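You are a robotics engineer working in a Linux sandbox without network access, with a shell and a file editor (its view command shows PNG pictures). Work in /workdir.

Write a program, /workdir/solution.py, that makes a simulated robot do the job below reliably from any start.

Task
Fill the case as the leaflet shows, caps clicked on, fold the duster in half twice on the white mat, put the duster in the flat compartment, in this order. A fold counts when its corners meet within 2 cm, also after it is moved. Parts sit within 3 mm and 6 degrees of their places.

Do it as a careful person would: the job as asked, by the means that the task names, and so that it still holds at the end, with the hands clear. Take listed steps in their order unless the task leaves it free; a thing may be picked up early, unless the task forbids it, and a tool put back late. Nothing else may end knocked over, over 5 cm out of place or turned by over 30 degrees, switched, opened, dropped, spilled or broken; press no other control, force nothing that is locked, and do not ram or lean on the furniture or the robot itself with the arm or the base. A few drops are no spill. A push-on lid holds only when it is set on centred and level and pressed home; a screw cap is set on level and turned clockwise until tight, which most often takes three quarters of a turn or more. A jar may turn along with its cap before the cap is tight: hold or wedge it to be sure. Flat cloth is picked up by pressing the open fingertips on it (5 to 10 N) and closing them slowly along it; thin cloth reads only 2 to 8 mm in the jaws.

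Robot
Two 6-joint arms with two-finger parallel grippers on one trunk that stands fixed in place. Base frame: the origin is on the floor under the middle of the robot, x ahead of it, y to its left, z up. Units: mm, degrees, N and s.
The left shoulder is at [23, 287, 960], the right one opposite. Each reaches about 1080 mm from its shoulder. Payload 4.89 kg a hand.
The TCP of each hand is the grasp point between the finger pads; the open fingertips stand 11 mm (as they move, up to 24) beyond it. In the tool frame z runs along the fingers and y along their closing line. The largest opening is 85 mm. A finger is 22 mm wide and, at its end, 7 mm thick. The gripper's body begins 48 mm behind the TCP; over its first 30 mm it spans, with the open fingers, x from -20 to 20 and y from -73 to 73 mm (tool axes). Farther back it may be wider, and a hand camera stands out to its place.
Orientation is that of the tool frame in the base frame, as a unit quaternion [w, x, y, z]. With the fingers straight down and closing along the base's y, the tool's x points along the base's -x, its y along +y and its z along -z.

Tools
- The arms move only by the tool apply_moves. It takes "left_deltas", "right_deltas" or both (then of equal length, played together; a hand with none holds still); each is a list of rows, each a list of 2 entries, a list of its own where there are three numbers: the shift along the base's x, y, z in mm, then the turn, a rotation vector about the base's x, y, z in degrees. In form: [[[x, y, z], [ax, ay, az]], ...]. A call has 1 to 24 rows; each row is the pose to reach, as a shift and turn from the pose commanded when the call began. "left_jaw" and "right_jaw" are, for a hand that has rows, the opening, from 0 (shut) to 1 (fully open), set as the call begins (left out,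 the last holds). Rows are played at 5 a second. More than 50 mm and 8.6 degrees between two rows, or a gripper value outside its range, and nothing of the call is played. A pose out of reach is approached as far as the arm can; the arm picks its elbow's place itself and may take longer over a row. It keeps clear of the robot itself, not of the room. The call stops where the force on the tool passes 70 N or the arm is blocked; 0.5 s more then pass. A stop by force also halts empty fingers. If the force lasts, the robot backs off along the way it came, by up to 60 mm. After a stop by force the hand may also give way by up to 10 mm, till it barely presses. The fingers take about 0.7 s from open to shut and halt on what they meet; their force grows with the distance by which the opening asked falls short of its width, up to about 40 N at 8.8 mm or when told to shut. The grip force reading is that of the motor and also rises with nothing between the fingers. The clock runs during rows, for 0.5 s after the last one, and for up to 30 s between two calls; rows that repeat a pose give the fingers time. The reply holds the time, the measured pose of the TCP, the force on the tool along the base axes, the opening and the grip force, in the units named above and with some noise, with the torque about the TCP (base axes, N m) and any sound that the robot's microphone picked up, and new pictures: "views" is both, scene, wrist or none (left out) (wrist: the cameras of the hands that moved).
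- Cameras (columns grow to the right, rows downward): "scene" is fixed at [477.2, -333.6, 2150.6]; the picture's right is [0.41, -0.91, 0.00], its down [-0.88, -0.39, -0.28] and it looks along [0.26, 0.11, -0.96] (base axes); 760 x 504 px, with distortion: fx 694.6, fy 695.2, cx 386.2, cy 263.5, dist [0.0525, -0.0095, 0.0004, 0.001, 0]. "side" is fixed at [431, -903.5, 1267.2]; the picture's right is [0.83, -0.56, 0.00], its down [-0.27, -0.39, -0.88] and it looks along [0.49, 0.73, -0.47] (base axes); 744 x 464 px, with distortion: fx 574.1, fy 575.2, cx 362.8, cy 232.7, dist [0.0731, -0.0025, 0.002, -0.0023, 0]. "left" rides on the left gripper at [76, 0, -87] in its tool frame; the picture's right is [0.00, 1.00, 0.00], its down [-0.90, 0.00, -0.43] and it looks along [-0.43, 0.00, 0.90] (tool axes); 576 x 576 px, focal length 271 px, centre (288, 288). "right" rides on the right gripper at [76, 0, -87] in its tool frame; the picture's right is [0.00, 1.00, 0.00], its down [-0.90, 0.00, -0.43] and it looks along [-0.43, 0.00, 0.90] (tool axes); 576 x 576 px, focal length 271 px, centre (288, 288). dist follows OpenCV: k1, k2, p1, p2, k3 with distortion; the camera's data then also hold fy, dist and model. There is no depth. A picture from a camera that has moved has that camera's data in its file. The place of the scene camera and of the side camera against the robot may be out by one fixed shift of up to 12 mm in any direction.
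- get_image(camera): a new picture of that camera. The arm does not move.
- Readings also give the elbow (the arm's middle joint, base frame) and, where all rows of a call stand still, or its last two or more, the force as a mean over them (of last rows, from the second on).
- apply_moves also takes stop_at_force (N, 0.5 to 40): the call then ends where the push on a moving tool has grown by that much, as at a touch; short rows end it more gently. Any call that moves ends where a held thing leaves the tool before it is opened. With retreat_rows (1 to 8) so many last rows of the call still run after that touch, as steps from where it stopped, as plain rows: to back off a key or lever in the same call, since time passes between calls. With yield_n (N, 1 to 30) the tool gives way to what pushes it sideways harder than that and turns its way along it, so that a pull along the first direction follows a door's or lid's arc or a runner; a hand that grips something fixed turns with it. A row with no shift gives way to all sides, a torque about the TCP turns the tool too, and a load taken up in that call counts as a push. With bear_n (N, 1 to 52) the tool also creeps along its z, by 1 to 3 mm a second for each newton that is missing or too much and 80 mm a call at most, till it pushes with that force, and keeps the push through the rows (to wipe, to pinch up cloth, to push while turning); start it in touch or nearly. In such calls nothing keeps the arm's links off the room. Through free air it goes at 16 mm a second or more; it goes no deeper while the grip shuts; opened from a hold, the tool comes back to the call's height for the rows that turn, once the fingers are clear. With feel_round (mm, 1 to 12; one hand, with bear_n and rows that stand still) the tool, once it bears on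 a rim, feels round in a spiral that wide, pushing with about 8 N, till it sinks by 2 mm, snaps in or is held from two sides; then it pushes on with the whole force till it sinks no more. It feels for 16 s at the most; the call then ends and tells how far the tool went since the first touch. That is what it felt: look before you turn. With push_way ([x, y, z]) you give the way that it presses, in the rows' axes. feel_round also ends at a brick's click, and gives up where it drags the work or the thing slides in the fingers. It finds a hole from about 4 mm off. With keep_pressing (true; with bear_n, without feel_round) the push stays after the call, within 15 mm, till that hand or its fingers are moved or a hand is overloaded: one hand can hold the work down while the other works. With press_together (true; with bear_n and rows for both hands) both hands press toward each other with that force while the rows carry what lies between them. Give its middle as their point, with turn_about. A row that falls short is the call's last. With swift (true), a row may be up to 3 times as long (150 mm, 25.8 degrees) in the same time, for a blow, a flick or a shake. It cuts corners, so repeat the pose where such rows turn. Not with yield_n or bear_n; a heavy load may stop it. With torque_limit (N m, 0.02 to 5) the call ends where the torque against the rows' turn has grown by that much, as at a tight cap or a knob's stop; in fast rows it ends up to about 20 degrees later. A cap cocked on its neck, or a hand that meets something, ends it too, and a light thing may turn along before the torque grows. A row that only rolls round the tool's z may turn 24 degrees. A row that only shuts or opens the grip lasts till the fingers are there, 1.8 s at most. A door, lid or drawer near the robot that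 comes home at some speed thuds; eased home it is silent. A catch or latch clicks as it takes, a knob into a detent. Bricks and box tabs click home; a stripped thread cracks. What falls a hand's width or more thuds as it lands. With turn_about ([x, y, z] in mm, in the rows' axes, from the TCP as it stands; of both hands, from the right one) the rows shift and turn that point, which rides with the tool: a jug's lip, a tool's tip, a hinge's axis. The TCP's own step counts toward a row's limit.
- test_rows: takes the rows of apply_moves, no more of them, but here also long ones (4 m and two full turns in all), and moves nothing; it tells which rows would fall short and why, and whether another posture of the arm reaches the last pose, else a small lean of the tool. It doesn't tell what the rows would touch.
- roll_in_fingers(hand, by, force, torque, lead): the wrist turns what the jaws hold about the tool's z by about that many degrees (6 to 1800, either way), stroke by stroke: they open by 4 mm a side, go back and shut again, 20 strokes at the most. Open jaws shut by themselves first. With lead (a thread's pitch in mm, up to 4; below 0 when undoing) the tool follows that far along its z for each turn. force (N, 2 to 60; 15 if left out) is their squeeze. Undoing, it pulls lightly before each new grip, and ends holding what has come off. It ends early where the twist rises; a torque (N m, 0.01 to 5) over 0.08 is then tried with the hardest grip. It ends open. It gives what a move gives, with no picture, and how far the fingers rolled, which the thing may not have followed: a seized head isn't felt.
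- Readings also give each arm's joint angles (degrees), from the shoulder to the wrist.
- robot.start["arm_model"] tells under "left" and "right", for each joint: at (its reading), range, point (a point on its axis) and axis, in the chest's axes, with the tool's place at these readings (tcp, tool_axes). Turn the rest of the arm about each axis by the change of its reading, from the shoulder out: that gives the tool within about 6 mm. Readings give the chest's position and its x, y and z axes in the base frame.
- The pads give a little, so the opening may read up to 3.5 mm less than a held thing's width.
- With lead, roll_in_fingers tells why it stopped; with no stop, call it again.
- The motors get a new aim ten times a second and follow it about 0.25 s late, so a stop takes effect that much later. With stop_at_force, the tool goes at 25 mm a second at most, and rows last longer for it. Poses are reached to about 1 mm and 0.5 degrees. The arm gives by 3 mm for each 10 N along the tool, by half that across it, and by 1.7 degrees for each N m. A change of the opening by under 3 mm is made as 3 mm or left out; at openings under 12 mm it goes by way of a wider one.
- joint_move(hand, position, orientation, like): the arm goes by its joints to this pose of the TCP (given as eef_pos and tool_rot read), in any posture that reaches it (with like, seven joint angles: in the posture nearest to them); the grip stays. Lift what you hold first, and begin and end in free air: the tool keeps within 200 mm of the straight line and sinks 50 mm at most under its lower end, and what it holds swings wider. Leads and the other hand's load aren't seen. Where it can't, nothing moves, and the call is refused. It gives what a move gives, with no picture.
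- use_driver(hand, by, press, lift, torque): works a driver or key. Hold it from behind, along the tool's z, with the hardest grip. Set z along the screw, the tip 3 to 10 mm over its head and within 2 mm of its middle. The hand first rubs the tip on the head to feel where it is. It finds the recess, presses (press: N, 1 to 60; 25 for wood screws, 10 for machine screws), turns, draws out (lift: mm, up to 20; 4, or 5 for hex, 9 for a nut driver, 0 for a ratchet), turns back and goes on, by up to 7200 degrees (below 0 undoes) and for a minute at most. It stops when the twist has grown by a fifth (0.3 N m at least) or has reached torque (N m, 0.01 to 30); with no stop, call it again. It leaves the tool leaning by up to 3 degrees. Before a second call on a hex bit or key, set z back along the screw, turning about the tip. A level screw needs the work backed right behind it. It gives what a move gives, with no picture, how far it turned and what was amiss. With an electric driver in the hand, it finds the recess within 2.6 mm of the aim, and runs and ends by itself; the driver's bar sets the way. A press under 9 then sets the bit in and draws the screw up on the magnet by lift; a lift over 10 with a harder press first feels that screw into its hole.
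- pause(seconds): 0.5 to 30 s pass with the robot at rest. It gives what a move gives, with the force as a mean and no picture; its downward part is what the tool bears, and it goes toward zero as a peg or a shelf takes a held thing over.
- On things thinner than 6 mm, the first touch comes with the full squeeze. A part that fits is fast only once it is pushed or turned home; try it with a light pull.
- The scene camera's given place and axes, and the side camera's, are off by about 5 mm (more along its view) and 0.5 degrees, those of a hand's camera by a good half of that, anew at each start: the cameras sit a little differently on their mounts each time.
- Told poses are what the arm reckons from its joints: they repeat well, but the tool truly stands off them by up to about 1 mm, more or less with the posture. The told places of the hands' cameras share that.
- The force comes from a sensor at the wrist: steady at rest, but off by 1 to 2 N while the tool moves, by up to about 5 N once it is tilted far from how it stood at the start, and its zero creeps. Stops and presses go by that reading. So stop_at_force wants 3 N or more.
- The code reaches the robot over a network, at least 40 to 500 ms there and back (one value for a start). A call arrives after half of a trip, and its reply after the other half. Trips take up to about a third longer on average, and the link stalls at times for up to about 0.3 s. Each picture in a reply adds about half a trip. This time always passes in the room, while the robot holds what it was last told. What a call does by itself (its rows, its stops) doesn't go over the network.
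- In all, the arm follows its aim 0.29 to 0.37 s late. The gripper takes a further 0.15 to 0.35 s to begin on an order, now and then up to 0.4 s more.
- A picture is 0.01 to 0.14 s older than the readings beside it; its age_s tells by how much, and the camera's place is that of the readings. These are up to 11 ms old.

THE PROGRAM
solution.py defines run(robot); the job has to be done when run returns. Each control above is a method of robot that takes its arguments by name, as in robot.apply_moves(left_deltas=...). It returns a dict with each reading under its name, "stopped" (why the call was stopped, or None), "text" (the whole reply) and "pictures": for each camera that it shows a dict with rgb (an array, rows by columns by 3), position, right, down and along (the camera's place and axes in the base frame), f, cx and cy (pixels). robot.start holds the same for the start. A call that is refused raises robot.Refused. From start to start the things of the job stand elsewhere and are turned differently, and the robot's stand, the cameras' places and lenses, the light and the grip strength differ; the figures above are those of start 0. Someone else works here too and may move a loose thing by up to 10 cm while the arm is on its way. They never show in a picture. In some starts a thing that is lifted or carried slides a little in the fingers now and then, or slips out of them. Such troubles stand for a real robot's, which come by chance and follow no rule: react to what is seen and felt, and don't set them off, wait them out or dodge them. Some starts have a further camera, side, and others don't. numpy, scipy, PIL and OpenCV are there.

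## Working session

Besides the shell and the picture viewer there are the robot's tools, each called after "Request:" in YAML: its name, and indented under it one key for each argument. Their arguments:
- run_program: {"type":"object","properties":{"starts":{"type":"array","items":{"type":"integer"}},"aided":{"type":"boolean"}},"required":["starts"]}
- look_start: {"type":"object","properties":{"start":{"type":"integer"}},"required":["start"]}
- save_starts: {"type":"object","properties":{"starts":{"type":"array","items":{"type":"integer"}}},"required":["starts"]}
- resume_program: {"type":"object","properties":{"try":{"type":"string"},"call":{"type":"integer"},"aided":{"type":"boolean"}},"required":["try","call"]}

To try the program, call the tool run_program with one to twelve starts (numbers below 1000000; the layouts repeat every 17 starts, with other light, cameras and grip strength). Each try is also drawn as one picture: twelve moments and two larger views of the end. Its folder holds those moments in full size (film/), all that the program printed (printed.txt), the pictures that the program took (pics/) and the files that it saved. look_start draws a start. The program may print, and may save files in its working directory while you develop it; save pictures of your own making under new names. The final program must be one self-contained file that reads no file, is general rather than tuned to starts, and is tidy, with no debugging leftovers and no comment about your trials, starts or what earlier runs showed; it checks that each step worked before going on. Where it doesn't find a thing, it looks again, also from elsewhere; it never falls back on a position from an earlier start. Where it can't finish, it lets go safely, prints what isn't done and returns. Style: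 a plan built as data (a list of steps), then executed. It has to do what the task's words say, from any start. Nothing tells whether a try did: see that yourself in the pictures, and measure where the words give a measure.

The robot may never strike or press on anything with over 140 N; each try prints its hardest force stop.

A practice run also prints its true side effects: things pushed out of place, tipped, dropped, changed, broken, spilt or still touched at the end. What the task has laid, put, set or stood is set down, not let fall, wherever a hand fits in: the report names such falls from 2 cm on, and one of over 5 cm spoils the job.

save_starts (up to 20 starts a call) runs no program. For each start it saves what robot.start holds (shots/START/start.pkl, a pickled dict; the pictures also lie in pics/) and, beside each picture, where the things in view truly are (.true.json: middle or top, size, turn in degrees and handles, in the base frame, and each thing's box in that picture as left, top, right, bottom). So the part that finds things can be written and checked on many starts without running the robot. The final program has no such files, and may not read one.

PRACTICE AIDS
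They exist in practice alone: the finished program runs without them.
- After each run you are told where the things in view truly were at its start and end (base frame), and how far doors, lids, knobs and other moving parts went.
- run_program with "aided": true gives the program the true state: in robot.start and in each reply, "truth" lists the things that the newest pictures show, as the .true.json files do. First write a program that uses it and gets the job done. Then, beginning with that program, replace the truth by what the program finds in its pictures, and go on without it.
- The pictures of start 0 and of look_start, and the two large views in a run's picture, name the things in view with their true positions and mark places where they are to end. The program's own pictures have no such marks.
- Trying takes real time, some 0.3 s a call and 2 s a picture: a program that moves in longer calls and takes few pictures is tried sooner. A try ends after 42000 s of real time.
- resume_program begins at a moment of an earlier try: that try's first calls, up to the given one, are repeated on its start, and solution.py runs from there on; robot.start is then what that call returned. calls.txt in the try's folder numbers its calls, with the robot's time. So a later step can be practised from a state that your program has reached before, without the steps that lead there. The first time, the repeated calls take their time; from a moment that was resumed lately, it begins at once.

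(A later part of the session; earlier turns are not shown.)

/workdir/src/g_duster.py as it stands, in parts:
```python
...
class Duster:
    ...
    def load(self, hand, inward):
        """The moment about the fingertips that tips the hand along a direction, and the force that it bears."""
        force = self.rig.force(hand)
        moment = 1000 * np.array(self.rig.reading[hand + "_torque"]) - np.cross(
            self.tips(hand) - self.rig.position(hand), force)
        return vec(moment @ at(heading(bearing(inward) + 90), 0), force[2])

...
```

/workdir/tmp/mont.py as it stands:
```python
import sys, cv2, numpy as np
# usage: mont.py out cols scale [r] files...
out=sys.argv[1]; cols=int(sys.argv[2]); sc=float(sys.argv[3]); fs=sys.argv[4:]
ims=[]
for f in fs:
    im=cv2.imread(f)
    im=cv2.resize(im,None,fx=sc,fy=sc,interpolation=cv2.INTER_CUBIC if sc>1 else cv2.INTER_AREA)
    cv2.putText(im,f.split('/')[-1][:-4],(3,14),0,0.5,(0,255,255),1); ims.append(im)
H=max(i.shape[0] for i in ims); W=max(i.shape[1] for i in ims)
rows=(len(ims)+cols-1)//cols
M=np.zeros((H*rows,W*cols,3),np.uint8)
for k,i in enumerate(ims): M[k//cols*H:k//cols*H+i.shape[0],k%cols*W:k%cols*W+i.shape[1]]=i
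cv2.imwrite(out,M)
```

```bash
cd /workdir && sed -n '/^#152 /,$p' runs/048_start0/log.txt | cut -c1-300 | head -90; ls runs/048_start0 runs/048_start0/film | head -80
```

```text
#152 t=328 r=3187 spread/look get_image [[716,305,752],[627,74,743],[884,-20,743],[976,236,743]] 0.95 z762 
OUTLINE o152 cover 0.950 whole True tips [882, -18]*2:1.00 [974, 234]*3:1.00 [714, 306]*0:0.10 [629, 75]*1:1.00 
  QUAD sides [272, 268, 256, 259] gaps [7, 1, 6, 4] TRUE d  [[-15,-2,10],[2,4,1],[0,-4,1],[-1,0,1]]
  >> misfit 11.8
===== halve []
#153 t=334 r=3199 pinch/set_down  l[846.3 252.6 804.2] F[1 0 0] g44.4/0 r[762.1  46.7 804.4] F[0 0 0] g44.9/0 [[716,305,752],[627,74,743],[884,-20,743],[976,236,743]] 0.95 z762 
#154 t=335 r=3203 pinch/set_down  l[846.6 252.7 769.5] F[1 0 0] g44.4/0 r[761.7  45.5 769.3] F[ 0 -1  0] g44.9/0 [[716,305,752],[627,74,743],[884,-20,743],[976,236,743]] 0.95 z762 
#155 t=338 r=3216 set_down/bear  l[846.8 252.6 764.5] F[-1  0 13] g45.2/2 r[762.   45.6 764.7] F[-3 -2 14] g45.2/3 [[716,305,752],[627,74,743],[884,-20,743],[976,236,743]] 0.95 z762 
#156 t=340 r=3233 pinch/bear  l[847.3 252.6 766.1] F[ 1 -1 12] g33.7/5 r[763.1  45.8 766.3] F[-1 -3 12] g33.2/5 [[722,309,748],[631,70,743],[879,-21,743],[973,238,743]] 0.95 z759 
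#157 t=342 r=3251 pinch/bear  l[846.9 252.9 767. ] F[ 1  1 11] g21.9/2 r[762.2  46.  766.9] F[ 0  0 12] g22.4/4 [[728,314,744],[635,68,743],[872,-21,743],[967,240,743]] 0.93 z756 
#158 t=344 r=3268 pinch/bear  l[847.9 252.2 767.3] F[5 1 9] g12.8/2 r[763.   45.8 767.3] F[ 3 -2 10] g11.2/3 [[731,316,743],[637,67,743],[867,-20,743],[963,240,743]] 0.91 z757 
#159 t=346 r=3290 pinch/bear  l[845.7 252.3 767.2] F[ 4 -1  6] g1.5/40 r[760.5  45.8 767.1] F[1 0 5] g2.0/13 [[731,316,743],[639,67,743],[866,-19,743],[957,243,743]] 0.89 z757 
  >> pinch (True, 'L1.5/40(rise -0.2 lean 0) R2.0/13(rise -0.2 lean 0)')
===== lay_halves [90, 221.46744274457245, 0]
#160 t=347 r=3308 lay_halves/carry  l[843.5 252.6 812.5] F[1 0 0] g1.5/40 r[759.8  45.5 812.1] F[ 0  0 -1] g2.0/13 [[735,311,743],[651,61,744],[853,-11,743],[940,250,743]] 0.80 z801 
#161 t=349 r=3341 lay_halves/carry  l[886.4 235.1 902. ] F[1 0 0] g1.5/40 r[881.8  11.3 902.1] F[0 0 0] g2.0/13 [[873,249,743],[882,-5,760],[884,-6,755],[918,258,773]] 0.11 z893 
#162 t=351 r=3375 lay_halves/carry  l[920.6 235.6 897.6] F[1 0 0] g1.5/40 r[912.8   9.9 895.9] F[0 0 0] g2.0/12 [[885,249,743],[925,-6,757],[931,-5,752],[943,260,767]] 0.14 z888 
#163 t=354 r=3427 lay_halves/carry  l[790.6 235.  772.4] F[1 0 0] g1.5/40 r[790.6  14.2 772.2] F[ 0 -1  0] g2.0/13 [[878,249,743],[912,-12,743],[915,-6,743],[895,268,747]] 0.44 z766 
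===== lay_halves [83.68321352416655, 220.46744274457245, 25.0]
#164 t=355 r=3459 lay_halves/carry  l[790.9 234.5 815.7] F[1 0 0] g1.5/40 r[790.9  13.9 815.7] F[ 0  0 -1] g2.0/12 [[878,250,743],[894,-14,743],[899,-6,743],[875,268,744]] 0.41 z804 
#165 t=358 r=3514 lay_halves/carry  l[896.5 140.2 926.8] F[1 0 0] g1.5/39 r[873.  -78.6 926.9] F[ 0  0 -1] g2.0/12 [[891,158,766],[870,-108,785],[872,-98,778],[928,164,798]] 0.10 z916 
#166 t=361 r=3543 lay_halves/carry  l[927.8 137.8 922.4] F[1 0 1] g1.5/39 r[904.2 -84.9 923.1] F[0 0 0] g2.0/13 [[928,151,761],[912,-112,782],[913,-103,775],[963,162,796]] 0.10 z913 
#167 t=364 r=3590 lay_halves/carry  l[803.1 149.7 772.3] F[2 0 1] g1.5/40 r[778.5 -69.6 796.1] F[ 0 -1  0] g2.0/12 [[909,145,752],[841,-87,752],[852,-85,755],[912,168,747]] 0.42 z785 
#168 t=366 r=3620 halve/let_go  l[803.1 149.9 772. ] F[1 0 0] g23.6/0 r[778.6 -69.5 796.3] F[1 0 0] g24.0/0 [[909,145,752],[842,-88,752],[853,-85,755],[914,168,747]] 0.44 z776 
#169 t=367 r=3633 halve/let_go  l[803.  150.1 831.5] F[1 0 0] g23.6/0 r[778.7 -69.3 856.7] F[ 0  0 -1] g24.0/0 [[909,145,752],[842,-88,752],[853,-85,755],[914,168,747]] 0.44 z776 
#170 t=372 r=3647 halve/look  l[847.3   1.4 958.3] F[1 1 0] g85.2/0 r[ 299.4 -679.5 1080.1] F[0 0 0] g85.2/0 [[909,145,752],[842,-88,752],[853,-85,755],[914,168,747]] 0.44 z776 
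#171 t=372 r=3650 halve/look get_image [[909,145,752],[842,-88,752],[853,-85,755],[914,168,747]] 0.44 z776 
OUTLINE o171 cover 0.445 whole True tips [877, -103]:0.09 [912, 163]*3:0.13 [794, 172]:0.71 [765, -89]:0.88 
  QUAD sides [121, 272, 126, 258] gaps [1, 9, 14, 2] TRUE d [12, 24, 237, 242, 260, 266] [[-20,-16,10],[-43,19,10],[-32,22,13],[-15,7,5]]
  >> misfit 14.5
===== quarter []
#172 t=375 r=3657 quarter  l[816.6 -96.7 815.3] F[-2  1 -1] g46.4/0 [[909,145,752],[842,-88,752],[853,-85,755],[914,168,747]] 0.44 z776 
#173 t=378 r=3663 quarter  l[817.6 -95.8 785.4] F[-2  2  0] g46.4/0 [[909,145,752],[842,-88,752],[853,-85,755],[914,168,747]] 0.44 z776 
#174 t=379 r=3678 quarter  l[820.5 -75.5 797.8] F[-1  1 -1] g46.4/0 [[909,145,752],[840,-88,754],[853,-87,756],[914,168,747]] 0.44 z781 
#175 t=381 r=3701 quarter  l[820.6 -75.5 797.9] F[-2  1 -1] g28.4/0 [[909,145,752],[839,-87,756],[853,-88,757],[914,168,747]] 0.44 z786 
#176 t=383 r=3731 quarter  l[820.6 -75.5 797.9] F[-2  1 -1] g12.8/1 [[909,145,752],[839,-87,755],[853,-88,756],[914,168,747]] 0.44 z790 
#177 t=386 r=3767 quarter  l[820.6 -75.5 797.9] F[-2  2 -1] g8.0/36 [[909,145,752],[838,-88,757],[853,-89,759],[914,168,747]] 0.44 z792 
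#178 t=390 r=3829 quarter/carry  l[871.8 166.4 769.7] F[ 3 -2  1] g7.1/33 [[909,145,752],[830,33,772],[941,150,755],[913,171,745]] 0.30 z780 
#179 t=391 r=3850 quarter  l[871.6 159.3 776.2] F[ 3 -2  0] g20.4/0 [[909,145,752],[827,25,771],[939,144,755],[913,171,745]] 0.31 z779 
#180 t=393 r=3863 quarter  l[873.5 195.1 784.6] F[ 3 -2  1] g20.4/0 [[909,145,752],[827,26,771],[940,144,755],[913,171,745]] 0.31 z779 
#181 t=395 r=3868 quarter/let_go  l[873.5 195.  784.6] F[ 3 -2  1] g24.5/0 [[909,145,752],[827,26,771],[940,144,755],[913,171,745]] 0.31 z779 
#182 t=396 r=3872 quarter/let_go  l[873.6 194.9 844.9] F[ 3 -2  1] g24.5/0 [[909,145,752],[827,26,771],[940,144,755],[913,171,745]] 0.31 z779 
#183 t=399 r=3880 quarter/look  l[905.5 105.7 896. ] F[1 0 0] g85.2/0 r[ 299.8 -680.4 1079.7] F[0 0 0] g85.2/0 [[909,145,752],[827,26,771],[940,144,755],[913,171,745]] 0.31 z779 
#184 t=399 r=3881 quarter/look get_image [[909,145,752],[827,26,771],[940,144,755],[913,171,745]] 0.31 z779 
OUTLINE o184 cover 0.303 whole True tips [882, -34]:0.10 [942, 144]*2:0.30 [911, 169]*3:0.12 [793, 172]:0.68 
  QUAD sides [127, 207, 154, 138] gaps [1, 13, 15, 5] TRUE d [27, 31, 39, 146, 164, 171] [[-36,-14,10],[35,-13,29],[-5,-15,13],[-32,12,3]]
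  >> misfit 72.3
===== stow []
#185 t=401 r=3889 stow/set_down  l[838.5  -4.3 804.3] F[1 0 0] g44.4/0 [[909,145,752],[827,26,771],[940,144,755],[913,171,745]] 0.31 z779 
#186 t=403 r=3906 stow/set_down  l[839.6  -3.6 771. ] F[1 0 1] g44.4/0 [[909,145,752],[832,22,764],[939,145,755],[913,171,745]] 0.31 z770 
#187 t=405 r=3926 set_down/bear  l[839.5  -4.1 765.1] F[0 0 6] g44.9/1 [[909,145,752],[833,21,760],[939,145,755],[913,171,745]] 0.31 z769 
#188 t=406 r=3943 set_down/bear  l[839.4  -4.  765.1] F[ 2 -1 10] g44.9/1 [[909,145,752],[833,21,760],[939,145,755],[913,171,745]] 0.31 z769 
#189 t=408 r=3958 stow/bear  l[839.   -3.9 765.9] F[-4 -6 12] g37.2/5 [[909,145,752],[830,17,758],[936,145,757],[913,171,745]] 0.31 z767 
#190 t=410 r=3979 stow/bear  l[843.3   1.6 766.8] F[-5 -7 12] g29.2/5 [[909,145,752],[831,21,758],[936,145,757],[913,171,745]] 0.31 z766 
#191 t=412 r=3998 stow/bear  l[845.1   4.1 767.6] F[-6 -6 12] g21.2/4 [[909,145,752],[831,22,758],[936,145,757],[913,171,745]] 0.31 z767 
#192 t=414 r=4028 stow/bear  l[848.9   8.6 767.4] F[-3 -3  9] g12.1/2 [[909,145,752],[836,27,760],[936,145,757],[913,171,746]] 0.30 z767 
#193 t=416 r=4070 stow/bear  l[852.1  11.  767.6] F[-2 -4 10] g2.4/40 [[909,145,752],[838,31,760],[932,146,758],[913,171,746]] 0.29 z766 
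#194 t=418 r=4101 stow/carry  l[848.1   8.2 774.7] F[2 0 0] g2.4/40 [[910,145,751],[835,28,767],[930,141,761],[913,170,745]] 0.29 z768 
#195 t=422 r=4173 stow/carry  l[ 802.  -210.5  778.2] F[1 1 1] g2.4/39 [[874,-71,768],[783,-205,763],[863,-75,766],[845,-49,778]] 0.29 z782 
#196 t=424 r=4208 stow/let_go  l[ 801.8 -210.6  777.9] F[1 0 1] g14.5/0 [[873,-71,768],[784,-203,766],[862,-74,768],[844,-51,780]] 0.30 z781 
#197 t=425 r=4226 stow/let_go  l[ 801.8 -210.7  837.1] F[ 1 -1  0] g14.5/0 [[873,-71,768],[781,-209,763],[862,-74,768],[844,-51,780]] 0.30 z780 
#198 t=427 r=4233 stow/look  l[ 808.5 -161.   902.8] F[0 0 0] g85.2/0 r[ 299.8 -680.2 1079.8] F[0 0 0] g85.2/0 [[873,-71,768],[781,-209,763],[862,-74,768],[844,-51,780]] 0.30 z780 
#199 t=427 r=4235 stow/look get_image [[873,-71,768],[781,-209,763],[862,-74,768],[844,-51,780]] 0.30 z780 
OUTLINE o199 cover 0.327 whole True tips [846, -248]:0.21 [879, -180]:0.21 [883, -66]:0.15 [867, -34]:0.53 [732, -52]:0.65 
  QUAD sides [126, 214, 146, 156] gaps [7, 16, 12, 0] TRUE d [11, 32, 37, 158, 166, 171] [[-4,-39,26],[36,2,21],[-15,-42,26],[-33,-19,38]]
  >> misfit 79.4
runs/048_start0:
calls.txt
d034.pkl
d049.pkl
d101.pkl
d116.pkl
film
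film.png
log.txt
o022.pkl
o022.png
o034.png
o049.png
o060.pkl
o060.png
o083.pkl
o083.png
o085.pkl
o085.png
o101.png
o116.png
o127.pkl
o127.png
o150.pkl
o150.png
o152.pkl
o152.png
o171.pkl
o171.png
o184.pkl
o184.png
o199.pkl
o199.png
pics
printed.txt
solution.py

runs/048_start0/film:
00_0s.png
01_22s.png
02_41s.png
03_64s.png
04_92s.png
05_117s.png
06_144s.png
07_181s.png
08_225s.png
09_279s.png
10_354s.png
11_427s.png
```

```bash
cd /workdir && cat src/c_set.py src/e_bench.py
```

```text
# ---------------------------------------------------------------- the set and its case

@dataclass
class Kind:
    """One sort of part. All are round and stand upright; heights count from the foot."""
    radius: float
    height: float
    grip: float  # height of the finger pads' hold; 0 is as low as the table allows
    marks: list  # rings that give it away: (colours, height, inner and outer radius, share that will do)
    edges: list  # circles that show sharply: (height, radius, degrees to each side of the camera)
    count: int = 1


def eyepiece(colour):
    marks = [(colour, 62, 11.5, 14.5, 1), ("lens", 61, 0, 8, 0.9), (f"{colour} lens dark", 44, 13, 17, 0.8)]
    return Kind(18.5, 62, 46, marks, [(62, 14.9, 180), (62, 11.1, 180)])


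def cap(colour, radius, count=1):
    marks = [(colour, 14, 0, radius / 2, 1), (colour, 14, radius - 4, radius - 1.5, 1),
             ("table", 7, radius + 6, radius + 10, 0.9), (f"not {colour}", 7, radius + 4, radius + 8, 1)]
    return Kind(radius, 14, 0, marks, [(14, radius - 0.1, 180)], count)


KINDS = {
    "blower": Kind(22.5, 102, 42, [("orange", 18, 10, 16, 1), ("orange", 43, 15, 22, 1), ("orange", 66, 11, 17, 1)],
                   [(71.5, 5.5, 80)]),
    "red eyepiece": eyepiece("red"),
    "yellow eyepiece": eyepiece("yellow"),
    "blue eyepiece": eyepiece("blue"),
    "tube": Kind(19.5, 78, 56, [("yellow white", 78, 16.5, 19, 1), ("yellow", 78, 16.5, 19, 0.6),
                                ("table teal white", 76, 0, 11, 0.9)], [(78, 19.1, 180), (78, 15.9, 180)]),
    "bottle": Kind(13, 80, 48, [("white", 80, 0, 7.5, 1), ("not white", 80, 10, 15, 0.35), ("teal", 30, 0, 15, 0.3),
                                ("teal white", 25, 0, 11, 0.9), ("teal white", 55, 0, 11, 0.9),
                                ("table teal", 52, 10, 12.5, 0.5), ("not white", 10, 17, 23, 0.75)],
                   [(80, 8, 180), (65, 8.2, 70), (44, 12.7, 70)]),
    "green cap": cap("green", 22.5),
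    "white cap": cap("white", 19, 3),
    "teal cap": cap("teal", 11),
}
BULB = (43.0, vec(22.8, 22.8, 35.6))  # the blower's bulb: height of its middle, and its half axes
TABLE = 740.0
WALL = TABLE + 24  # top of the case
RIM = TABLE + 22  # top of the block with the holes
BED = TABLE + 5  # floor of the holes and of the compartment
MAT = 336.0
CASE = vec(324, 198)
PITCH = 62.0
# Places in the case's own axes: from its middle towards the holes, and to the left of that.
DOTS = {"red": vec(34.5, PITCH), "yellow": vec(34.5, 0), "blue": vec(34.5, -PITCH)}
HOLES = {"red eyepiece": vec(60.5, PITCH), "yellow eyepiece": vec(60.5, 0), "blue eyepiece": vec(60.5, -PITCH),
         "blower": vec(125.5, PITCH), "bottle": vec(125.5, 0), "tube": vec(125.5, -PITCH)}
OVERLAP = 11.0  # how far a cap reaches down over its part
COMPARTMENT = vec(-65.5, 0)
HOLLOW = vec(182, 188)  # size of the compartment


class Case:
    def __init__(self, middle, yaw):
        self.middle, self.yaw = np.asarray(middle, float), float(yaw)

    @classmethod
    def through(cls, dots):
        """The case whose dots lie at the given places."""
        names = [name for name in DOTS if name in dots]
        case = cls((0, 0), wrap(bearing(dots[names[0]] - dots[names[-1]]) - 90))
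        return cls(np.mean([dots[name] - case.place(DOTS[name]) for name in names], axis=0), case.yaw)

    def place(self, local):
        local = np.asarray(local, float)
        return self.middle + local[..., :1] * heading(self.yaw) + local[..., 1:] * heading(self.yaw + 90)

    def local(self, places):
        return (np.asarray(places, float)[..., :2] - self.middle) @ np.column_stack(
            [heading(self.yaw), heading(self.yaw + 90)])


# ---------------------------------------------------------------- filling the case

LEVEL = TABLE + 150  # at this height the empty hand passes over every part
WORKSPACE = (vec(750, -100), vec(600, 800))  # middle and half size of what the arms can reach
YARD = (vec(20, -230), vec(350, 340))  # the same for where parts may stand, in the case's axes
SURVEY = [(-10, -240, 320), (150, -240, 280), (-110, -130, 230), (170, -100, 230), (-80, -390, 230),
          (170, -390, 230), (40, -260, 200), (-170, 20, 260)]
PARKED = {LEFT: (vec(330, 620, 1080), tool(20)), RIGHT: (vec(300, -680, 1080), tool(-30))}
DOWN = [0, 0, -1]


def fingertips(gap):
    """How far the fingertips stand beyond the TCP at an opening."""
    return float(np.sqrt(57.5 ** 2 - (gap / 2 - 5.7) ** 2) - 33)


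def hand_shape(gap):
    """The hand as balls (x, y, z, radius) in the tool frame."""
    half, tip = gap / 2, fingertips(gap)
    finger = [(8, half + 3.5, tip - 3, 3.5), (8, half + 4, tip - 13, 4), (8, half + 5, tip - 24, 5),
              (7, half + 7, tip - 35, 7), (8, half + 16, tip - 47, 8), (8, half + 25, tip - 51, 8),
              (8, 58, -68, 10), (10, 12, -58, 10)]
    balls = [(x * i, y * side, z, r) for x, y, z, r in finger for i in (-1, 0, 1) for side in (-1, 1)]
    balls += [(0, 0, z, 42) for z in (-110, -150, -190)] + [(81, 0, -98, 27), (55, 0, -115, 22)]
    return np.array(balls, float)


class Bench:
    """Moves the parts from the table into the case, with the right hand."""

    def __init__(self, rig):
        self.rig = rig
        self.case = None
        self.loose = []  # (kind's name, place) of what is known to stand on the table
        self.left = {name: kind.count for name, kind in KINDS.items()}
        self.tops = {}  # height reached by each part in the case, cap included
        self.carried = None  # (kind's name, pose at which it was taken)

    # ---- where things are

    def hover(self, position, rotation, level=LEVEL, **options):
        above = at(position, level)
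        goal = (above, self.rig.arms[RIGHT].eased(above, rotation, 8))
        return self.rig.travel({RIGHT: goal}, min(level, LEVEL + 40), dwell=1, **options)

    def sight_dots(self, place, height, swing=0.0, beyond=0.0, half=190):
        """(view, dot pixels) with the hand above a place."""
        radial = self.rig.arms[RIGHT].radial(place)
        self.hover(place + heading(radial) * beyond, tool(radial + swing), TABLE + height)
        view = self.rig.view(RIGHT)
        return view, find_dots(view, place, half)

    def locate_case(self):
        """Find the case, and by its dots how the hand camera sits."""
        rig = self.rig
        rig.travel({LEFT: PARKED[LEFT]}, LEVEL + 100)
        guesses = guess_case(rig.view("scene"), *WORKSPACE)[:1]
        for attempt in range(8):
            if not guesses:
                rig.travel({RIGHT: PARKED[RIGHT]}, LEVEL + 100)
                guesses = guess_case(rig.view("scene"), *WORKSPACE) + [vec(x, -120) for x in (480, 680, 880)]
            sightings = [self.sight_dots(guesses.pop(0) + DOTS["yellow"], 320, half=260)]
            if len(sightings[0][1]) < 3:
                continue
            rough = case_from(*sightings[0])
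            middle = rough.place(DOTS["yellow"])
            sightings += [self.sight_dots(middle, *pose) for pose in ((160, -70, -15), (150, 0, 40), (160, 70, -15))]
            mount, pose, misfit = fit_mount(sightings, dot_errors, [*rough.middle, rough.yaw])
            self.case = Case(pose[:2], pose[2])
            if misfit < 2.5 and all(dots for _, dots in sightings):
                rig.mounts[RIGHT] = mount
                return
            guesses.insert(0, self.case.middle)
        raise Trouble("the case was not found")

    def follow_case(self):
        """Measure the case anew, from elsewhere if need be."""
        view, middle = self.rig.view(RIGHT), self.case.place(DOTS["yellow"])
        dots, level = find_dots(view, middle, 150), self.rig.position(RIGHT)[2] - TABLE
        for height, beyond in ((max(level, 170), -20), (260, -30), (320, 50), (320, -110)):
            if not dots:
                view, dots = self.sight_dots(middle, height, beyond=beyond, half=260)
        if not dots:
            raise Trouble("the case is no longer in sight")
        self.case = case_from(view, dots)

    def notice(self, view):
        """Bring the list of loose parts up to date with a picture; returns those that it shows."""
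        masks, shown = colours(view), []
        for name in self.tops:
            view.hide(envelope(name, at(self.case.place(HOLES[name]), BED)))
        reach = 0.95 * (view.position[2] - TABLE)
        for name in (name for name in KINDS if self.left[name]):
            plan, score, seen = likeness(view, masks, name, at(view.position, TABLE), reach)
            places = plan.places()
            local = self.case.local(places)
            seen &= np.linalg.norm(places - view.position[:2], axis=2) < reach
            score *= seen & (np.abs(local) > CASE / 2 + 5).any(2) & (np.abs(local - YARD[0]) < YARD[1]).all(2)
            known = [place for other, place in self.loose if other == name]
            found = [place for likely, place in plan.peaks(score, 0.3, 36, 8)
                     if likely > 0.62 or any(norm(place - old) < 12 for old in known)][:self.left[name]]
            hidden = [old for old in known if all(norm(old - place) > 30 for place in found)
                      and not (seen & (np.linalg.norm(places - old, axis=2) < 6)).sum() > 24]
            self.loose = [entry for entry in self.loose if entry[0] != name]
            self.loose += [(name, place) for place in (found + hidden)[:self.left[name]]]
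            for place in found:
                view.hide(envelope(name, at(place, TABLE)))
                shown.append((name, place))
        return shown

    def survey(self, wanted=None):
        """Look over the table from one place after another, until the wanted part (or all) is known."""
        for x, y, height in SURVEY:
            self.hover(self.case.place((x, y)), tool(0), TABLE + height, jaw=JAW_MAX)
            self.notice(self.rig.view(RIGHT))
            names = [name for name, _ in self.loose]
            if wanted in names or len(names) == sum(self.left.values()):
                return
        if wanted:
            raise Trouble(f"no {wanted} stands on the table")

    def shows(self, name, hole, floor):
        """Whether the hand's camera finds a part at its place in the case."""
        view, foot = self.rig.view(RIGHT), at(self.case.place(HOLES[hole]), floor)
        _, score, _ = likeness(view, colours(view), name, foot, 40)
        return score[18:23, 18:23].max() > 0.3 and norm(fit_part(view, name, foot) - foot[:2]) < 2.6

    # ---- how the hand fits in

    def columns(self, skip):
        """Everything that stands, but for the thing at `skip`, as rows of (x, y, radius, top)."""
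        things = [(name, place, TABLE + KINDS[name].height) for name, place in self.loose]
        things += [(name, self.case.place(HOLES[name]), top) for name, top in self.tops.items()]
        rows = [(0, 0, 0, 0)]
        for name, place, top in things:
            if norm(place - skip) > 12:
                rows += [(*place, 22.5, top - 34), (*place, 5, top)] if name == "blower" else \
                    [(*place, KINDS[name].radius + 2, top)]
        return np.array(rows, float)

    def clearance(self, position, rotation, gap, target):
        """Least distance of the hand from the other parts, the case and whatever stands behind them."""
        shape = hand_shape(gap)
        balls = position + rotation.apply(shape[:, :3])
        columns = self.columns(target)
        aside = np.linalg.norm(balls[:, None, :2] - columns[:, :2], axis=2) - columns[:, 2]
        parts = np.hypot(np.maximum(aside, 0), np.maximum(balls[:, 2:] - columns[:, 3], 0)).min(1)
        local = self.case.local(balls)
        outside = np.linalg.norm(np.maximum(np.abs(local) - CASE / 2, 0), axis=1)
        inside = np.maximum(HOLLOW / 2 - np.abs(local - COMPARTMENT), 0).min(1)
        case = np.hypot(outside + inside, np.maximum(balls[:, 2] - WALL, 0))
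        limit = max(target[0] + 38, self.case.middle[0] + CASE[0] / 2)
        leaflet = limit + 0.33 * (balls[:, 2] - TABLE) - balls[:, 0]
        return float((np.minimum(np.minimum(parts, case), leaflet) - shape[:, 3]).min())

    def hold_pose(self, name, foot, yaw, lean):
        """Tool pose that holds a part whose foot is at the given point."""
        kind, rotation = KINDS[name], tool(yaw, lean)
        tip = fingertips(2 * kind.radius)
        if kind.grip:
            return foot + UP * kind.grip - rotation.apply(UP) * (tip - 13), rotation
        sine = np.sin(np.radians(lean))
        tips = foot + at(heading(yaw) * 9 * sine, 2 + 11 * abs(sine))
        return tips - rotation.apply(UP) * tip, rotation

    def best_yaw(self, name, foot, lean, gap):
        """(cost, yaw) of the best way to have the hand round a part at this lean."""
        arm, options = self.rig.arms[RIGHT], [(np.inf, 0)]
        for swing in range(-96, 97, 8):
            yaw = arm.radial(foot) + swing
            pose = self.hold_pose(name, foot, yaw, lean)
            if arm.slack(*pose) > 12:
                room = self.clearance(*pose, gap, foot[:2])
                options.append((abs(swing) / 12 + 3 * max(12 - room, 0) + 20 * max(3 - room, 0), yaw))
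        return min(options)

    def plan_hold(self, name, source, target):
        """One lean, with a yaw for taking the part and a yaw for setting it down."""
        width = 2 * KINDS[name].radius
        options = []
        for lean in (lean for lean in range(-40, 50, 4) if name != "blower" or abs(lean) >= 28):
            (take, first), (put, second) = (self.best_yaw(name, foot, lean, width + extra)
                                            for foot, extra in ((source, 14), (target, 9)))
            options.append((take + put + abs(lean) / 2, lean, first, second))
        cost, lean, first, second = min(options)
        if cost == np.inf:
            raise Trouble(f"the {name} is out of reach")
        return lean, first, second

    # ---- moving parts

    def lower(self, position, rotation, by_feel, **options):
        """Go down to a pose, the last millimetres by feel; returns by how much the hand stays above it."""
        if not self.rig.go(RIGHT, position + UP * by_feel, rotation, step=32, dwell=1, **options):
            self.rig.go(RIGHT, position, rotation, stop_at_force=8)
        return self.rig.position(RIGHT)[2] - position[2]

    def holds(self, name):
        """Whether the part is in the jaws; the blower's rubber gives."""
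        squeeze = 2 * KINDS[name].radius - self.rig.gap(RIGHT)
        return -2.5 < squeeze < (17 if name == "blower" else 8) and self.rig.reading["right_gripper_force"] > 10

    def let_go(self, name):
        self.rig.stay([RIGHT], jaw=2 * KINDS[name].radius + 9)
        self.carried = None
        self.hover(self.rig.position(RIGHT), self.rig.rotation(RIGHT), LEVEL + 15, step=35)

    def put_back(self):
        """Stand the part in the hand where it was taken from."""
        name, (position, rotation) = self.carried
        self.hover(position, rotation, position[2] + 125)
        self.lower(position - UP * 8, rotation, 30)
        self.let_go(name)

    def take(self, name, target):
        """Pick a part up; returns the lean and the yaw at which to set it down on the target, or None."""
        rig, kind = self.rig, KINDS[name]
        if name not in dict(self.loose):
            self.survey(name)
        place = dict(self.loose)[name]
        lean, yaw, last_yaw = self.plan_hold(name, at(place, TABLE), target)
        self.hover(*self.hold_pose(name, at(place, TABLE), yaw, lean), LEVEL + 15 * (kind.height > 70), jaw=JAW_MAX)
        view = rig.view(RIGHT)
        near = [seen for other, seen in self.notice(view) if other == name and norm(seen - place) < 20]
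        if not near:
            self.loose = [entry for entry in self.loose if entry[1] is not place]
            return None
        place, opening = fit_part(view, name, at(near[0], TABLE)), 2 * kind.radius + 14
        if self.clearance(*self.hold_pose(name, at(place, TABLE), yaw, lean), opening, place) < 3:
            lean, yaw, last_yaw = self.plan_hold(name, at(place, TABLE), target)
            self.hover(*self.hold_pose(name, at(place, TABLE), yaw, lean), LEVEL + 15)
        position, rotation = self.hold_pose(name, at(place, TABLE), yaw, lean)
        if self.lower(position, rotation, min(kind.height - kind.grip, 30) + 16, jaw=opening) < 3:
            rig.stay([RIGHT], jaw=0)
        self.loose = [entry for entry in self.loose if norm(entry[1] - place) > 20]
        if not self.holds(name):
            self.let_go(name)
            return None
        self.carried = (name, (position, rotation))
        return lean, last_yaw

    def aim(self, name, hole, floor, lean, yaw):
        """Carry the part above its place; returns the pose that has it home, or None if it was lost."""
        for _ in range(3):
            position, rotation = self.hold_pose(name, at(self.case.place(HOLES[hole]), floor), yaw, lean)
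            level = max(position[2] - floor + BED + 114, LEVEL)
            self.hover(position, rotation, level)
            if not self.holds(name):
                return None
            self.follow_case()
            foot = at(self.case.place(HOLES[hole]), floor)
            if norm(self.hold_pose(name, foot, yaw, lean)[0] - position) < 8:
                break
        position, rotation = self.hold_pose(name, foot, yaw, lean)
        if norm(self.rig.position(RIGHT)[:2] - position[:2]) > 10:
            self.hover(position, rotation, level)
        return (position, rotation) if self.holds(name) else None

    def bring(self, name, hole, floor, depth):
        """Fetch a part and lower it until it has gone `depth` mm into or over what takes it."""
        rig = self.rig
        for _ in range(7):
            hold = self.take(name, at(self.case.place(HOLES[hole]), floor))
            for search in (4, 6) if hold else ():
                pose = self.aim(name, hole, floor, *hold)
                if not pose:
                    break
                short = self.lower(pose[0] - UP * 6, pose[1], depth + 18) - 6
                if short > 2.5:
                    found = rig.stay([RIGHT], bear_n=16, feel_round=search, push_way=DOWN)
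                    short = rig.position(RIGHT)[2] - pose[0][2] - (depth - 8 if found else 0)
                if short < 2.5 and self.holds(name):
                    return
            if self.carried and self.holds(name):
                self.put_back()
            self.carried = None
        raise Trouble(f"the {name} could not be brought to its place")

    def confirm(self, name, hole, floor):
        """Whether a part is seen at its place, if need be after a second look from elsewhere."""
        if self.shows(name, hole, floor):
            return True
        place = self.case.place(HOLES[hole])
        self.hover(place - (25, 0), tool(self.rig.arms[RIGHT].radial(place)), LEVEL + 50, jaw=JAW_MAX)
        self.follow_case()
        return self.shows(name, hole, floor)

    def seat(self, name):
        """Stand a part in its hole."""
        for _ in range(3):
            self.bring(name, name, BED, RIM - BED)
            self.let_go(name)
            if self.confirm(name, name, BED):
                self.left[name] -= 1
                self.tops[name] = BED + KINDS[name].height
                return
        raise Trouble(f"the {name} does not sit in its hole")

    def press(self, hole, floor):
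        """Push a cap home with the shut fingertips; returns whether it clicked or is down."""
        rig, snaps = self.rig, self.rig.snaps
        top = at(self.case.place(HOLES[hole]), floor + 14)
        for lean in range(0, 50, 4):
            yaw = rig.arms[RIGHT].radial(top)
            tips = top + at(heading(yaw) * 9 * bool(lean), 11 * np.sin(np.radians(lean)))
            rotation = tool(yaw, lean)
            position = tips - rotation.apply(UP) * TIP
            if rig.arms[RIGHT].slack(position, rotation) > 12:
                break
        self.hover(position, rotation, LEVEL + 15, jaw=0)
        self.lower(position - UP * 4, rotation, 24)
        for force in (35, 52):
            if rig.snaps == snaps:
                rig.stay([RIGHT], bear_n=force, push_way=DOWN, dwell=5)
        down = rig.position(RIGHT)[2] - position[2] < 1
        self.hover(position, rotation, LEVEL + 15, step=35)
        return rig.snaps > snaps or down

    def cap(self, name, hole):
        """Set a cap on a part in the case and click it home."""
        rig, floor = self.rig, self.tops[hole] - OVERLAP
        for _ in range(3):
            snaps = rig.snaps
            self.bring(name, hole, floor, OVERLAP)
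            if rig.snaps == snaps:
                rig.shift([RIGHT], UP * -10, step=3, dwell=1)
            self.let_go(name)
            if (rig.snaps > snaps or self.press(hole, floor)) and self.confirm(name, hole, floor):
                self.left[name] -= 1
                self.tops[hole] = floor + KINDS[name].height
                return
        raise Trouble(f"the {name} is not on")
```

```bash
cd /workdir && cat src/d_vision.py; cat tmp/fake_air.py; python3 - <<'E'
import json,glob
for s in range(17):
    t=json.load(open(glob.glob(f'shots/{s}/pics/*scene.true.json')[0]))
    t=t if isinstance(t,list) else t.get('things',t)
    c=[x for x in t if x['name']=='eyepiece case'][0]; m=[x for x in t if x['name']=='white mat'][0]
    print(s,m['top'][:2],c['centre'][:2],round(c['yaw']+90,1))
E
for r in runs/047_start3 runs/047_start9 runs/048_start0; do grep -A1 -E 'lay_triangle/' $r/log.txt | grep -E 'lay_triangle/' | cut -c1-220; done
```

```text
# ---------------------------------------------------------------- finding things

def colours(view):
    """Soft masks of the colours that tell the things apart."""
    blurred = cv2.GaussianBlur(view.rgb.astype(np.float32) / 255, (0, 0), 0.5)
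    hue, sat, value = np.moveaxis(cv2.cvtColor(blurred, cv2.COLOR_RGB2HSV), -1, 0)

    def hued(middle, half, least):
        return (ramp(np.abs(wrap(hue - middle)), half + 5, half) * ramp(sat, least - 0.1, least)
                * ramp(value, 0.08, 0.16))

    teal = hued(182, 16, 0.3)
    table = cv2.blur(teal * value, (121, 121)) / (cv2.blur(teal, (121, 121)) + 1e-3) + 1e-3
    light = ramp(value / table, 1.12, 1.35)
    grey = ramp(sat, 0.28, 0.16)
    return {"red": hued(351, 16, 0.3), "orange": hued(18, 6, 0.55), "yellow": hued(48, 14, 0.3),
            "green": hued(131, 16, 0.35), "blue": hued(223, 12, 0.35), "lens": hued(233, 11, 0.25),
            "teal": teal * light, "table": teal * (1 - light), "grey": grey,
            "white": grey * ramp(value, 0.35, 0.5), "dark": ramp(value, 0.45, 0.3) * ramp(sat, 0.55, 0.4),
            "purple": hued(278, 33, 0.22)}


def mask_of(masks, names):
    """The mask of any of the named colours, or after "not" of none of them."""
    mask = np.minimum(sum(masks[name] for name in names.split() if name != "not"), 1)
    return 1 - mask if names.startswith("not") else mask


def oblong_mean(plan, mask, inner, outer):
    """For each cell, the mean of a mask between two rectangles (half sizes in mm) round it."""
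    sizes = [2 * np.round(np.broadcast_to(half, 2) / plan.scale).astype(int) + 1 for half in (inner, outer)]
    small, large = (cv2.boxFilter(plan.of(mask), -1, size.tolist(), normalize=False,
                                  borderType=cv2.BORDER_CONSTANT) for size in sizes)
    return (large - small) / (sizes[1].prod() - sizes[0].prod())


def find_mat(view, middle, half, scale):
    """The middle of the white mat, or None."""
    masks, plan = colours(view), Plan(view, middle, half, TABLE + 2, scale)
    score = (oblong_mean(plan, mask_of(masks, "white purple"), 0, MAT / 2 - 2)
             * oblong_mean(plan, mask_of(masks, "table teal"), MAT / 2, MAT / 2 + 20)
             * ramp(oblong_mean(plan, masks["purple"], 0, MAT / 2), 0.01, 0.04))
    found = plan.peaks(score, 0.25, MAT, 1)
    return found[0][1] if found else None


def guess_case(view, middle, half):
    """Places where the case may lie, the likeliest first."""
    masks, plan = colours(view), Plan(view, middle, half, RIM, 6)
    score = (oblong_mean(plan, mask_of(masks, "grey dark"), 0, CASE / 2 - 10)
             * oblong_mean(plan, mask_of(masks, "table teal"), CASE / 2, CASE / 2 + 30))
    return [place for _, place in plan.peaks(score, 0.15, 200, 3)]


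def find_dots(view, middle, half):
    """Pixels of the case's coloured dots within `half` mm of a place; two of the three will do."""
    masks, plan = colours(view), Plan(view, middle, half, RIM)
    around = plan.ring_mean(masks["grey"], 7, 9)
    whole = plan.ring_mean(view.free, 0, 7) > 0.99
    spots = {name: plan.peaks(plan.ring_mean(masks[name], 0, 4) * around * whole, 0.3, 10, 4) for name in DOTS}
    best = (0, {})
    for names in [tuple(DOTS), *itertools.combinations(DOTS, 2)]:
        for chosen in itertools.product(*(spots[name] for name in names)):
            places = {name: place for name, (_, place) in zip(names, chosen)}
            case = Case.through(places)
            if abs(case.yaw) < 60 and all(norm(case.place(DOTS[n]) - places[n]) < 3 for n in names):
                best = max(best, (sum(score for score, _ in chosen), places), key=lambda b: b[0])
    pixels = {}
    for name, place in best[1].items():
        close = Plan(view, place, 8, RIM, 0.25)
        chroma = np.ptp(close.rgb, axis=-1)
        moments = cv2.moments(ramp(chroma, 0.3 * chroma.max(), 0.7 * chroma.max()))
        cell = vec(moments["m10"], moments["m01"]) / moments["m00"]
        pixels[name] = view.project(at(close.place(cell), RIM))
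    return pixels


def case_from(view, dots):
    return Case.through({name: view.on_plane(pixel, RIM)[:2] for name, pixel in dots.items()})


def mat_edges(view, middle):
    """(outward bearing, pixel) for points on the edges of the mat that lies about the given place."""
    masks, found = colours(view), []
    images = (masks["white"], mask_of(masks, "table teal"), view.rgb[..., 0].astype(np.float32))
    depths = np.arange(-45, 45, 0.5)
    for angle, along in itertools.product((0, 90, 180, 270), range(-135, 136, 15)):
        places = middle + (MAT / 2 + depths[:, None]) * heading(angle) + along * heading(angle + 90)
        pixels = view.project(np.column_stack([places, np.full(len(places), TABLE + 2)]))
        white, table, red = (view.sample(pixels, image) * view.sees(pixels) for image in images)
        step = [white[i - 18:i - 6].mean() * table[i + 6:i + 18].mean() for i in range(18, len(depths) - 18)]
        if max(step) > 0.6:
            i = 18 + int(np.mean(np.flatnonzero(step > 0.9 * max(step))))
            share = ramp(red[i - 12:i + 12], red[i + 12:i + 18].mean(), red[i - 18:i - 12].mean())
            found.append((angle, pixels[int(round(i - 12.5 + share.sum()))]))
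    return found


def fit_mount(sightings, errors, first):
    """How a hand camera truly sits, a thing's measures and the misfit, from (view, marks) at several poses."""
    def misfit(x):
        for view, _ in sightings:
            view.correct(x[:6])
        return np.concatenate([x[:3] / 3, x[3:6] / 0.3] + [errors(*sighting, x[6:]) for sighting in sightings])

    fit = least_squares(misfit, np.r_[np.zeros(6), first], loss="soft_l1", f_scale=2)
    return fit.x[:6], fit.x[6:], float(np.sqrt(np.mean(fit.fun ** 2)))


def dot_errors(view, dots, pose):
    case = Case(pose[:2], pose[2])
    return np.ravel([view.project(at(case.place(DOTS[name]), RIM)) - pixel for name, pixel in dots.items()]) / 0.25


def mat_errors(view, edges, pose):
    angles, pixels = (np.array(column, float) for column in zip(*edges))
    places = view.on_plane(pixels, TABLE + 2)[:, :2] - pose[:2]
    return (places * heading(angles + pose[2]).T).sum(1) - MAT / 2


def likeness(view, masks, name, foot, half):
    """A ground plan, how much each of its cells looks like the part's foot, and where that can be told."""
    score, seen = 1.0, True
    for names, height, inner, outer, enough in KINDS[name].marks:
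        if foot[2] > TABLE and (names == "table" or names.startswith("not")):
            continue
        plan = Plan(view, foot, half, foot[2] + height, 2.0)
        shown = plan.ring_mean(view.free, inner, outer)
        share = plan.ring_mean(mask_of(masks, names), inner, outer) / np.maximum(shown, 0.1)
        score = score * ramp(share, 0, enough)
        seen = seen & (shown > (0.5 if outer > KINDS[name].radius else 0.9))
    return plan, score * seen, seen


def envelope(name, foot):
    """Points round a standing part."""
    kind = KINDS[name]
    ring = (kind.radius + 2) * heading(np.arange(0, 360, 30)).T
    return np.array([foot + at(point, z) for point in ring for z in (0, min(kind.height, 82))])


def edge_lines(name, foot, eye):
    """The lines along which a part shows sharp edges to a camera at `eye`."""
    lines = []
    for height, radius, half in KINDS[name].edges:
        angles = bearing(eye - foot) + np.linspace(-half, half, int(half / 3))
        lines.append(foot + np.column_stack([radius * heading(angles).T, np.full(len(angles), height)]))
    if name == "blower":
        middle, axes = foot + UP * BULB[0], BULB[1]
        sight = (eye - middle) / axes
        across = unit(np.cross(sight, vec(0.3, 1, 0)))
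        circle = heading(np.linspace(0, 360, 90)).T @ np.array([across, np.cross(unit(sight), across)])
        lines.append(middle + axes * (sight / norm(sight) ** 2 + circle * np.sqrt(1 - norm(sight) ** -2)))
    return lines


def fit_part(view, name, foot):
    """The place of a part to a fraction of a millimetre, from its edges and a rough place."""
    image = cv2.GaussianBlur(view.rgb.astype(np.float32), (0, 0), 0.7)
    for step, count in ((0.8, 8), (0.2, 5)):
        lines = edge_lines(name, foot, view.position)
        tangents = np.vstack([np.gradient(view.project(line), axis=0) for line in lines])
        normals = 0.7 * tangents[:, ::-1] * (1, -1) / np.linalg.norm(tangents, axis=1, keepdims=True)
        shifts = step * np.array([(i, j, 0) for i in range(-count, count + 1) for j in range(-count, count + 1)])
        pixels = view.project(np.vstack(lines) + shifts[:, None])
        contrast = np.linalg.norm(view.sample(pixels + normals, image) - view.sample(pixels - normals, image), axis=2)
        foot = foot + shifts[np.sqrt(contrast).mean(1).argmax()]
    return foot[:2]
import sys; sys.path.insert(0,'/workdir/tmp')
from fake import *
import cv2, traceback
os.makedirs('/tmp/fk',exist_ok=True); os.chdir('/tmp/fk'); os.system('rm -f /tmp/fk/*')
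G={}; exec(compile(open('/workdir/solution.py').read(),'solution.py','exec'),G); globals().update({k:v for k,v in G.items() if k[0]!='_'})
ST={}
class PP(Plan):
    def __init__(s,view,target,half,z):
        s.scale=1.0; s.origin=target[:2]-half; s.view=view; s.seen=np.ones((680,680),bool); im=np.full((680,680,3),200,np.uint8)
        cv2.fillPoly(im,[s.cell(ST['mat']+np.array(ST['shapes'].pop(0))).astype(np.int32)],(110,60,150)); s._rgb=im.astype(np.float32)
    rgb=property(lambda s:s._rgb)
G['Plan']=PP
class DD:
    def __init__(s,views,top): s.hold=top-UP*ST['len'].pop(0)+vec(10,-10,0); s.bearing=ST['bear']
G['Dangle']=DD
class F2(Fake):
    def apply_moves(s,**a):
        fr=[f.name for f in traceback.extract_stack()[:-1] if f.name not in('move','go','shift','stay','travel','view','run','follow','_c','wrapped','carry','call')][-1]
        rows={}
        for h in HANDS:
            if h+'_deltas' not in a: continue
            p0=np.array(s.r[h+'_eef_pos']); q=s.r[h+'_tool_rot']; r0=Ro.from_quat([*q[1:],q[0]]); arm=ST['rig'].arms[h]; last=arm.twist(p0,r0)
            for d,t in a[h+'_deltas']:
                p=p0+d; r=Ro.from_rotvec(t,degrees=True)*r0; tw=arm.twist(p,r); n=at(heading(arm.plane(p,r)[0]+90),0); z=r.apply(UP)
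                w=p-z*242; end=w-100*unit(np.cross(z,n))
                m=ST['m'].setdefault((fr,h[0]),[999,0,0,0,9999,99]); m[0]=min(m[0],arm.slack(p,r)); m[1]=max(m[1],abs(tw)); m[2]=max(m[2],abs(tw-last)); m[3]=max(m[3],np.degrees(np.arcsin(abs(z@n)))); m[4]=min(m[4],end[2],w[2]); last=tw; m[5]=min(m[5],ST['b'].clearance(p,r,20,p[:2]+(200,0)))
        return Fake.apply_moves(s,**a)
for k in map(int,sys.argv[1:]):
  ST['m']={}
  for bear,l0 in ((-80,200),(0,290),(60,250),(-40,200)):
    ST.update(bear=bear,len=[l0,350,350,350],shapes=[[(-40,-100),(30,-110),(40,100),(-30,110)],[(40,-135),(40,245),(-150,55)],[(-178,-90),(88,-137),(135,129),(-131,176)]])
    R=F2(k); rig,b,d=cloth_setup(R); ST['rig']=rig; ST['b']=b; ST['mat']=d.mat; rig.travel(PARKED,990); t0=rig.reading['t']
    d.spread()
  print('start',k,d.mat,d.hanger().round(),'time %.0f'%(rig.reading['t']-t0),' '.join('%s.%s%s'%(f,h,np.round(m).astype(int).tolist()) for (f,h),m in ST['m'].items() if os.environ.get('ALL') or m[0]<10 or m[1]>172 or m[2]>15 or m[3]>68 or m[5]<10 or m[4]<900).replace(', ',','))
0 [840.0, 150.0] [882.0, -169.0] -6.0
1 [690.0, 300.0] [679.0, -10.0] 2.0
2 [740.0, 250.0] [764.0, -46.0] -3.0
3 [440.0, 50.0] [439.0, -255.0] -1.0
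4 [690.0, 300.0] [683.0, 6.0] -1.0
5 [690.0, 300.0] [706.0, 8.0] -1.0
6 [540.0, 150.0] [574.0, -151.0] 0.0
7 [690.0, 300.0] [709.0, -2.0] -3.0
8 [790.0, 300.0] [778.0, -8.0] -8.0
9 [740.0, 200.0] [778.0, -107.0] 0.0
10 [740.0, 150.0] [785.0, -162.0] 0.0
11 [790.0, 300.0] [770.0, 9.0] 1.0
12 [740.0, 200.0] [762.0, -102.0] 5.0
13 [690.0, 300.0] [692.0, -5.0] -7.0
14 [790.0, 300.0] [770.0, 2.0] -3.0
15 [790.0, 200.0] [775.0, -100.0] -2.0
16 [690.0, 200.0] [678.0, -105.0] 1.0
#56 t=119 r=759 lay_triangle/carry  l[289.3 231.8 969. ] F[ 0 -1 -1] g1.6/39 r[289.5 -77.2 968.7] F[0 1 0] g1.6/39 [[266,78,762],[288,-103,969],[203,70,816],[290,249,974]] 0.31 z984 
#57 t=122 r=790 lay_triangle/carry  l[490.2 232.6 778.1] F[-1 -1 -1] g1.6/39 r[489.6 -77.4 778.3] F[0 1 0] g1.6/39 [[312,81,743],[490,-104,779],[321,71,744],[491,250,783]] 0.46 z795 
#56 t=142 r=1068 lay_triangle/carry  l[580.2 398.8 966.1] F[-1  0 -1] g1.5/35 r[580.2  57.4 966.3] F[ 0 -1  0] g1.5/10 [[584,62,958],[591,248,754],[584,440,954],[571,274,793]] 0.25 z979 
#57 t=145 r=1105 lay_triangle/carry  l[790.1 399.8 778.6] F[-1  0  0] g1.5/35 r[789.7  57.  777.9] F[0 0 0] g1.5/10 [[790,62,769],[604,252,751],[789,442,766],[636,282,744]] 0.48 z793 
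#55 t=126 r=1098 lay_triangle/carry  l[669.3 377.7 965.6] F[1 0 1] g1.5/40 r[668.9  31.5 965.7] F[0 2 2] g1.5/40 [[668,186,788],[685,18,947],[677,236,781],[668,389,967]] 0.20 z978 
#56 t=129 r=1146 lay_triangle/carry  l[879.8 371.2 783.7] F[1 0 0] g1.5/39 r[877.6  36.6 783.3] F[0 1 1] g1.5/40 [[720,197,743],[884,18,763],[720,230,743],[880,382,790]] 0.44 z795 
#122 t=268 r=2643 lay_triangle/carry  l[668.7 370.7 965.9] F[ 2 -1  0] g1.5/40 r[668.6  37.8 966.1] F[0 2 1] g1.5/40 [[652,210,809],[675,19,956],[668,212,761],[670,395,965]] 0.29 z984 
#123 t=272 r=2672 lay_triangle/carry  l[879.7 364.8 783.2] F[ 1 -1  0] g1.5/40 r[877.9  42.6 782.7] F[0 1 0] g1.5/40 [[749,212,746],[879,22,775],[705,213,743],[880,389,788]] 0.49 z801 
```

```bash
cd /workdir && python3 tmp/mont.py tmp/m.png 3 1.0 runs/048_start0/o060.png runs/048_start0/o127.png runs/048_start0/o150.png runs/048_start0/o171.png runs/048_start0/o184.png runs/048_start0/o083.png
```

```text
(no output)
```

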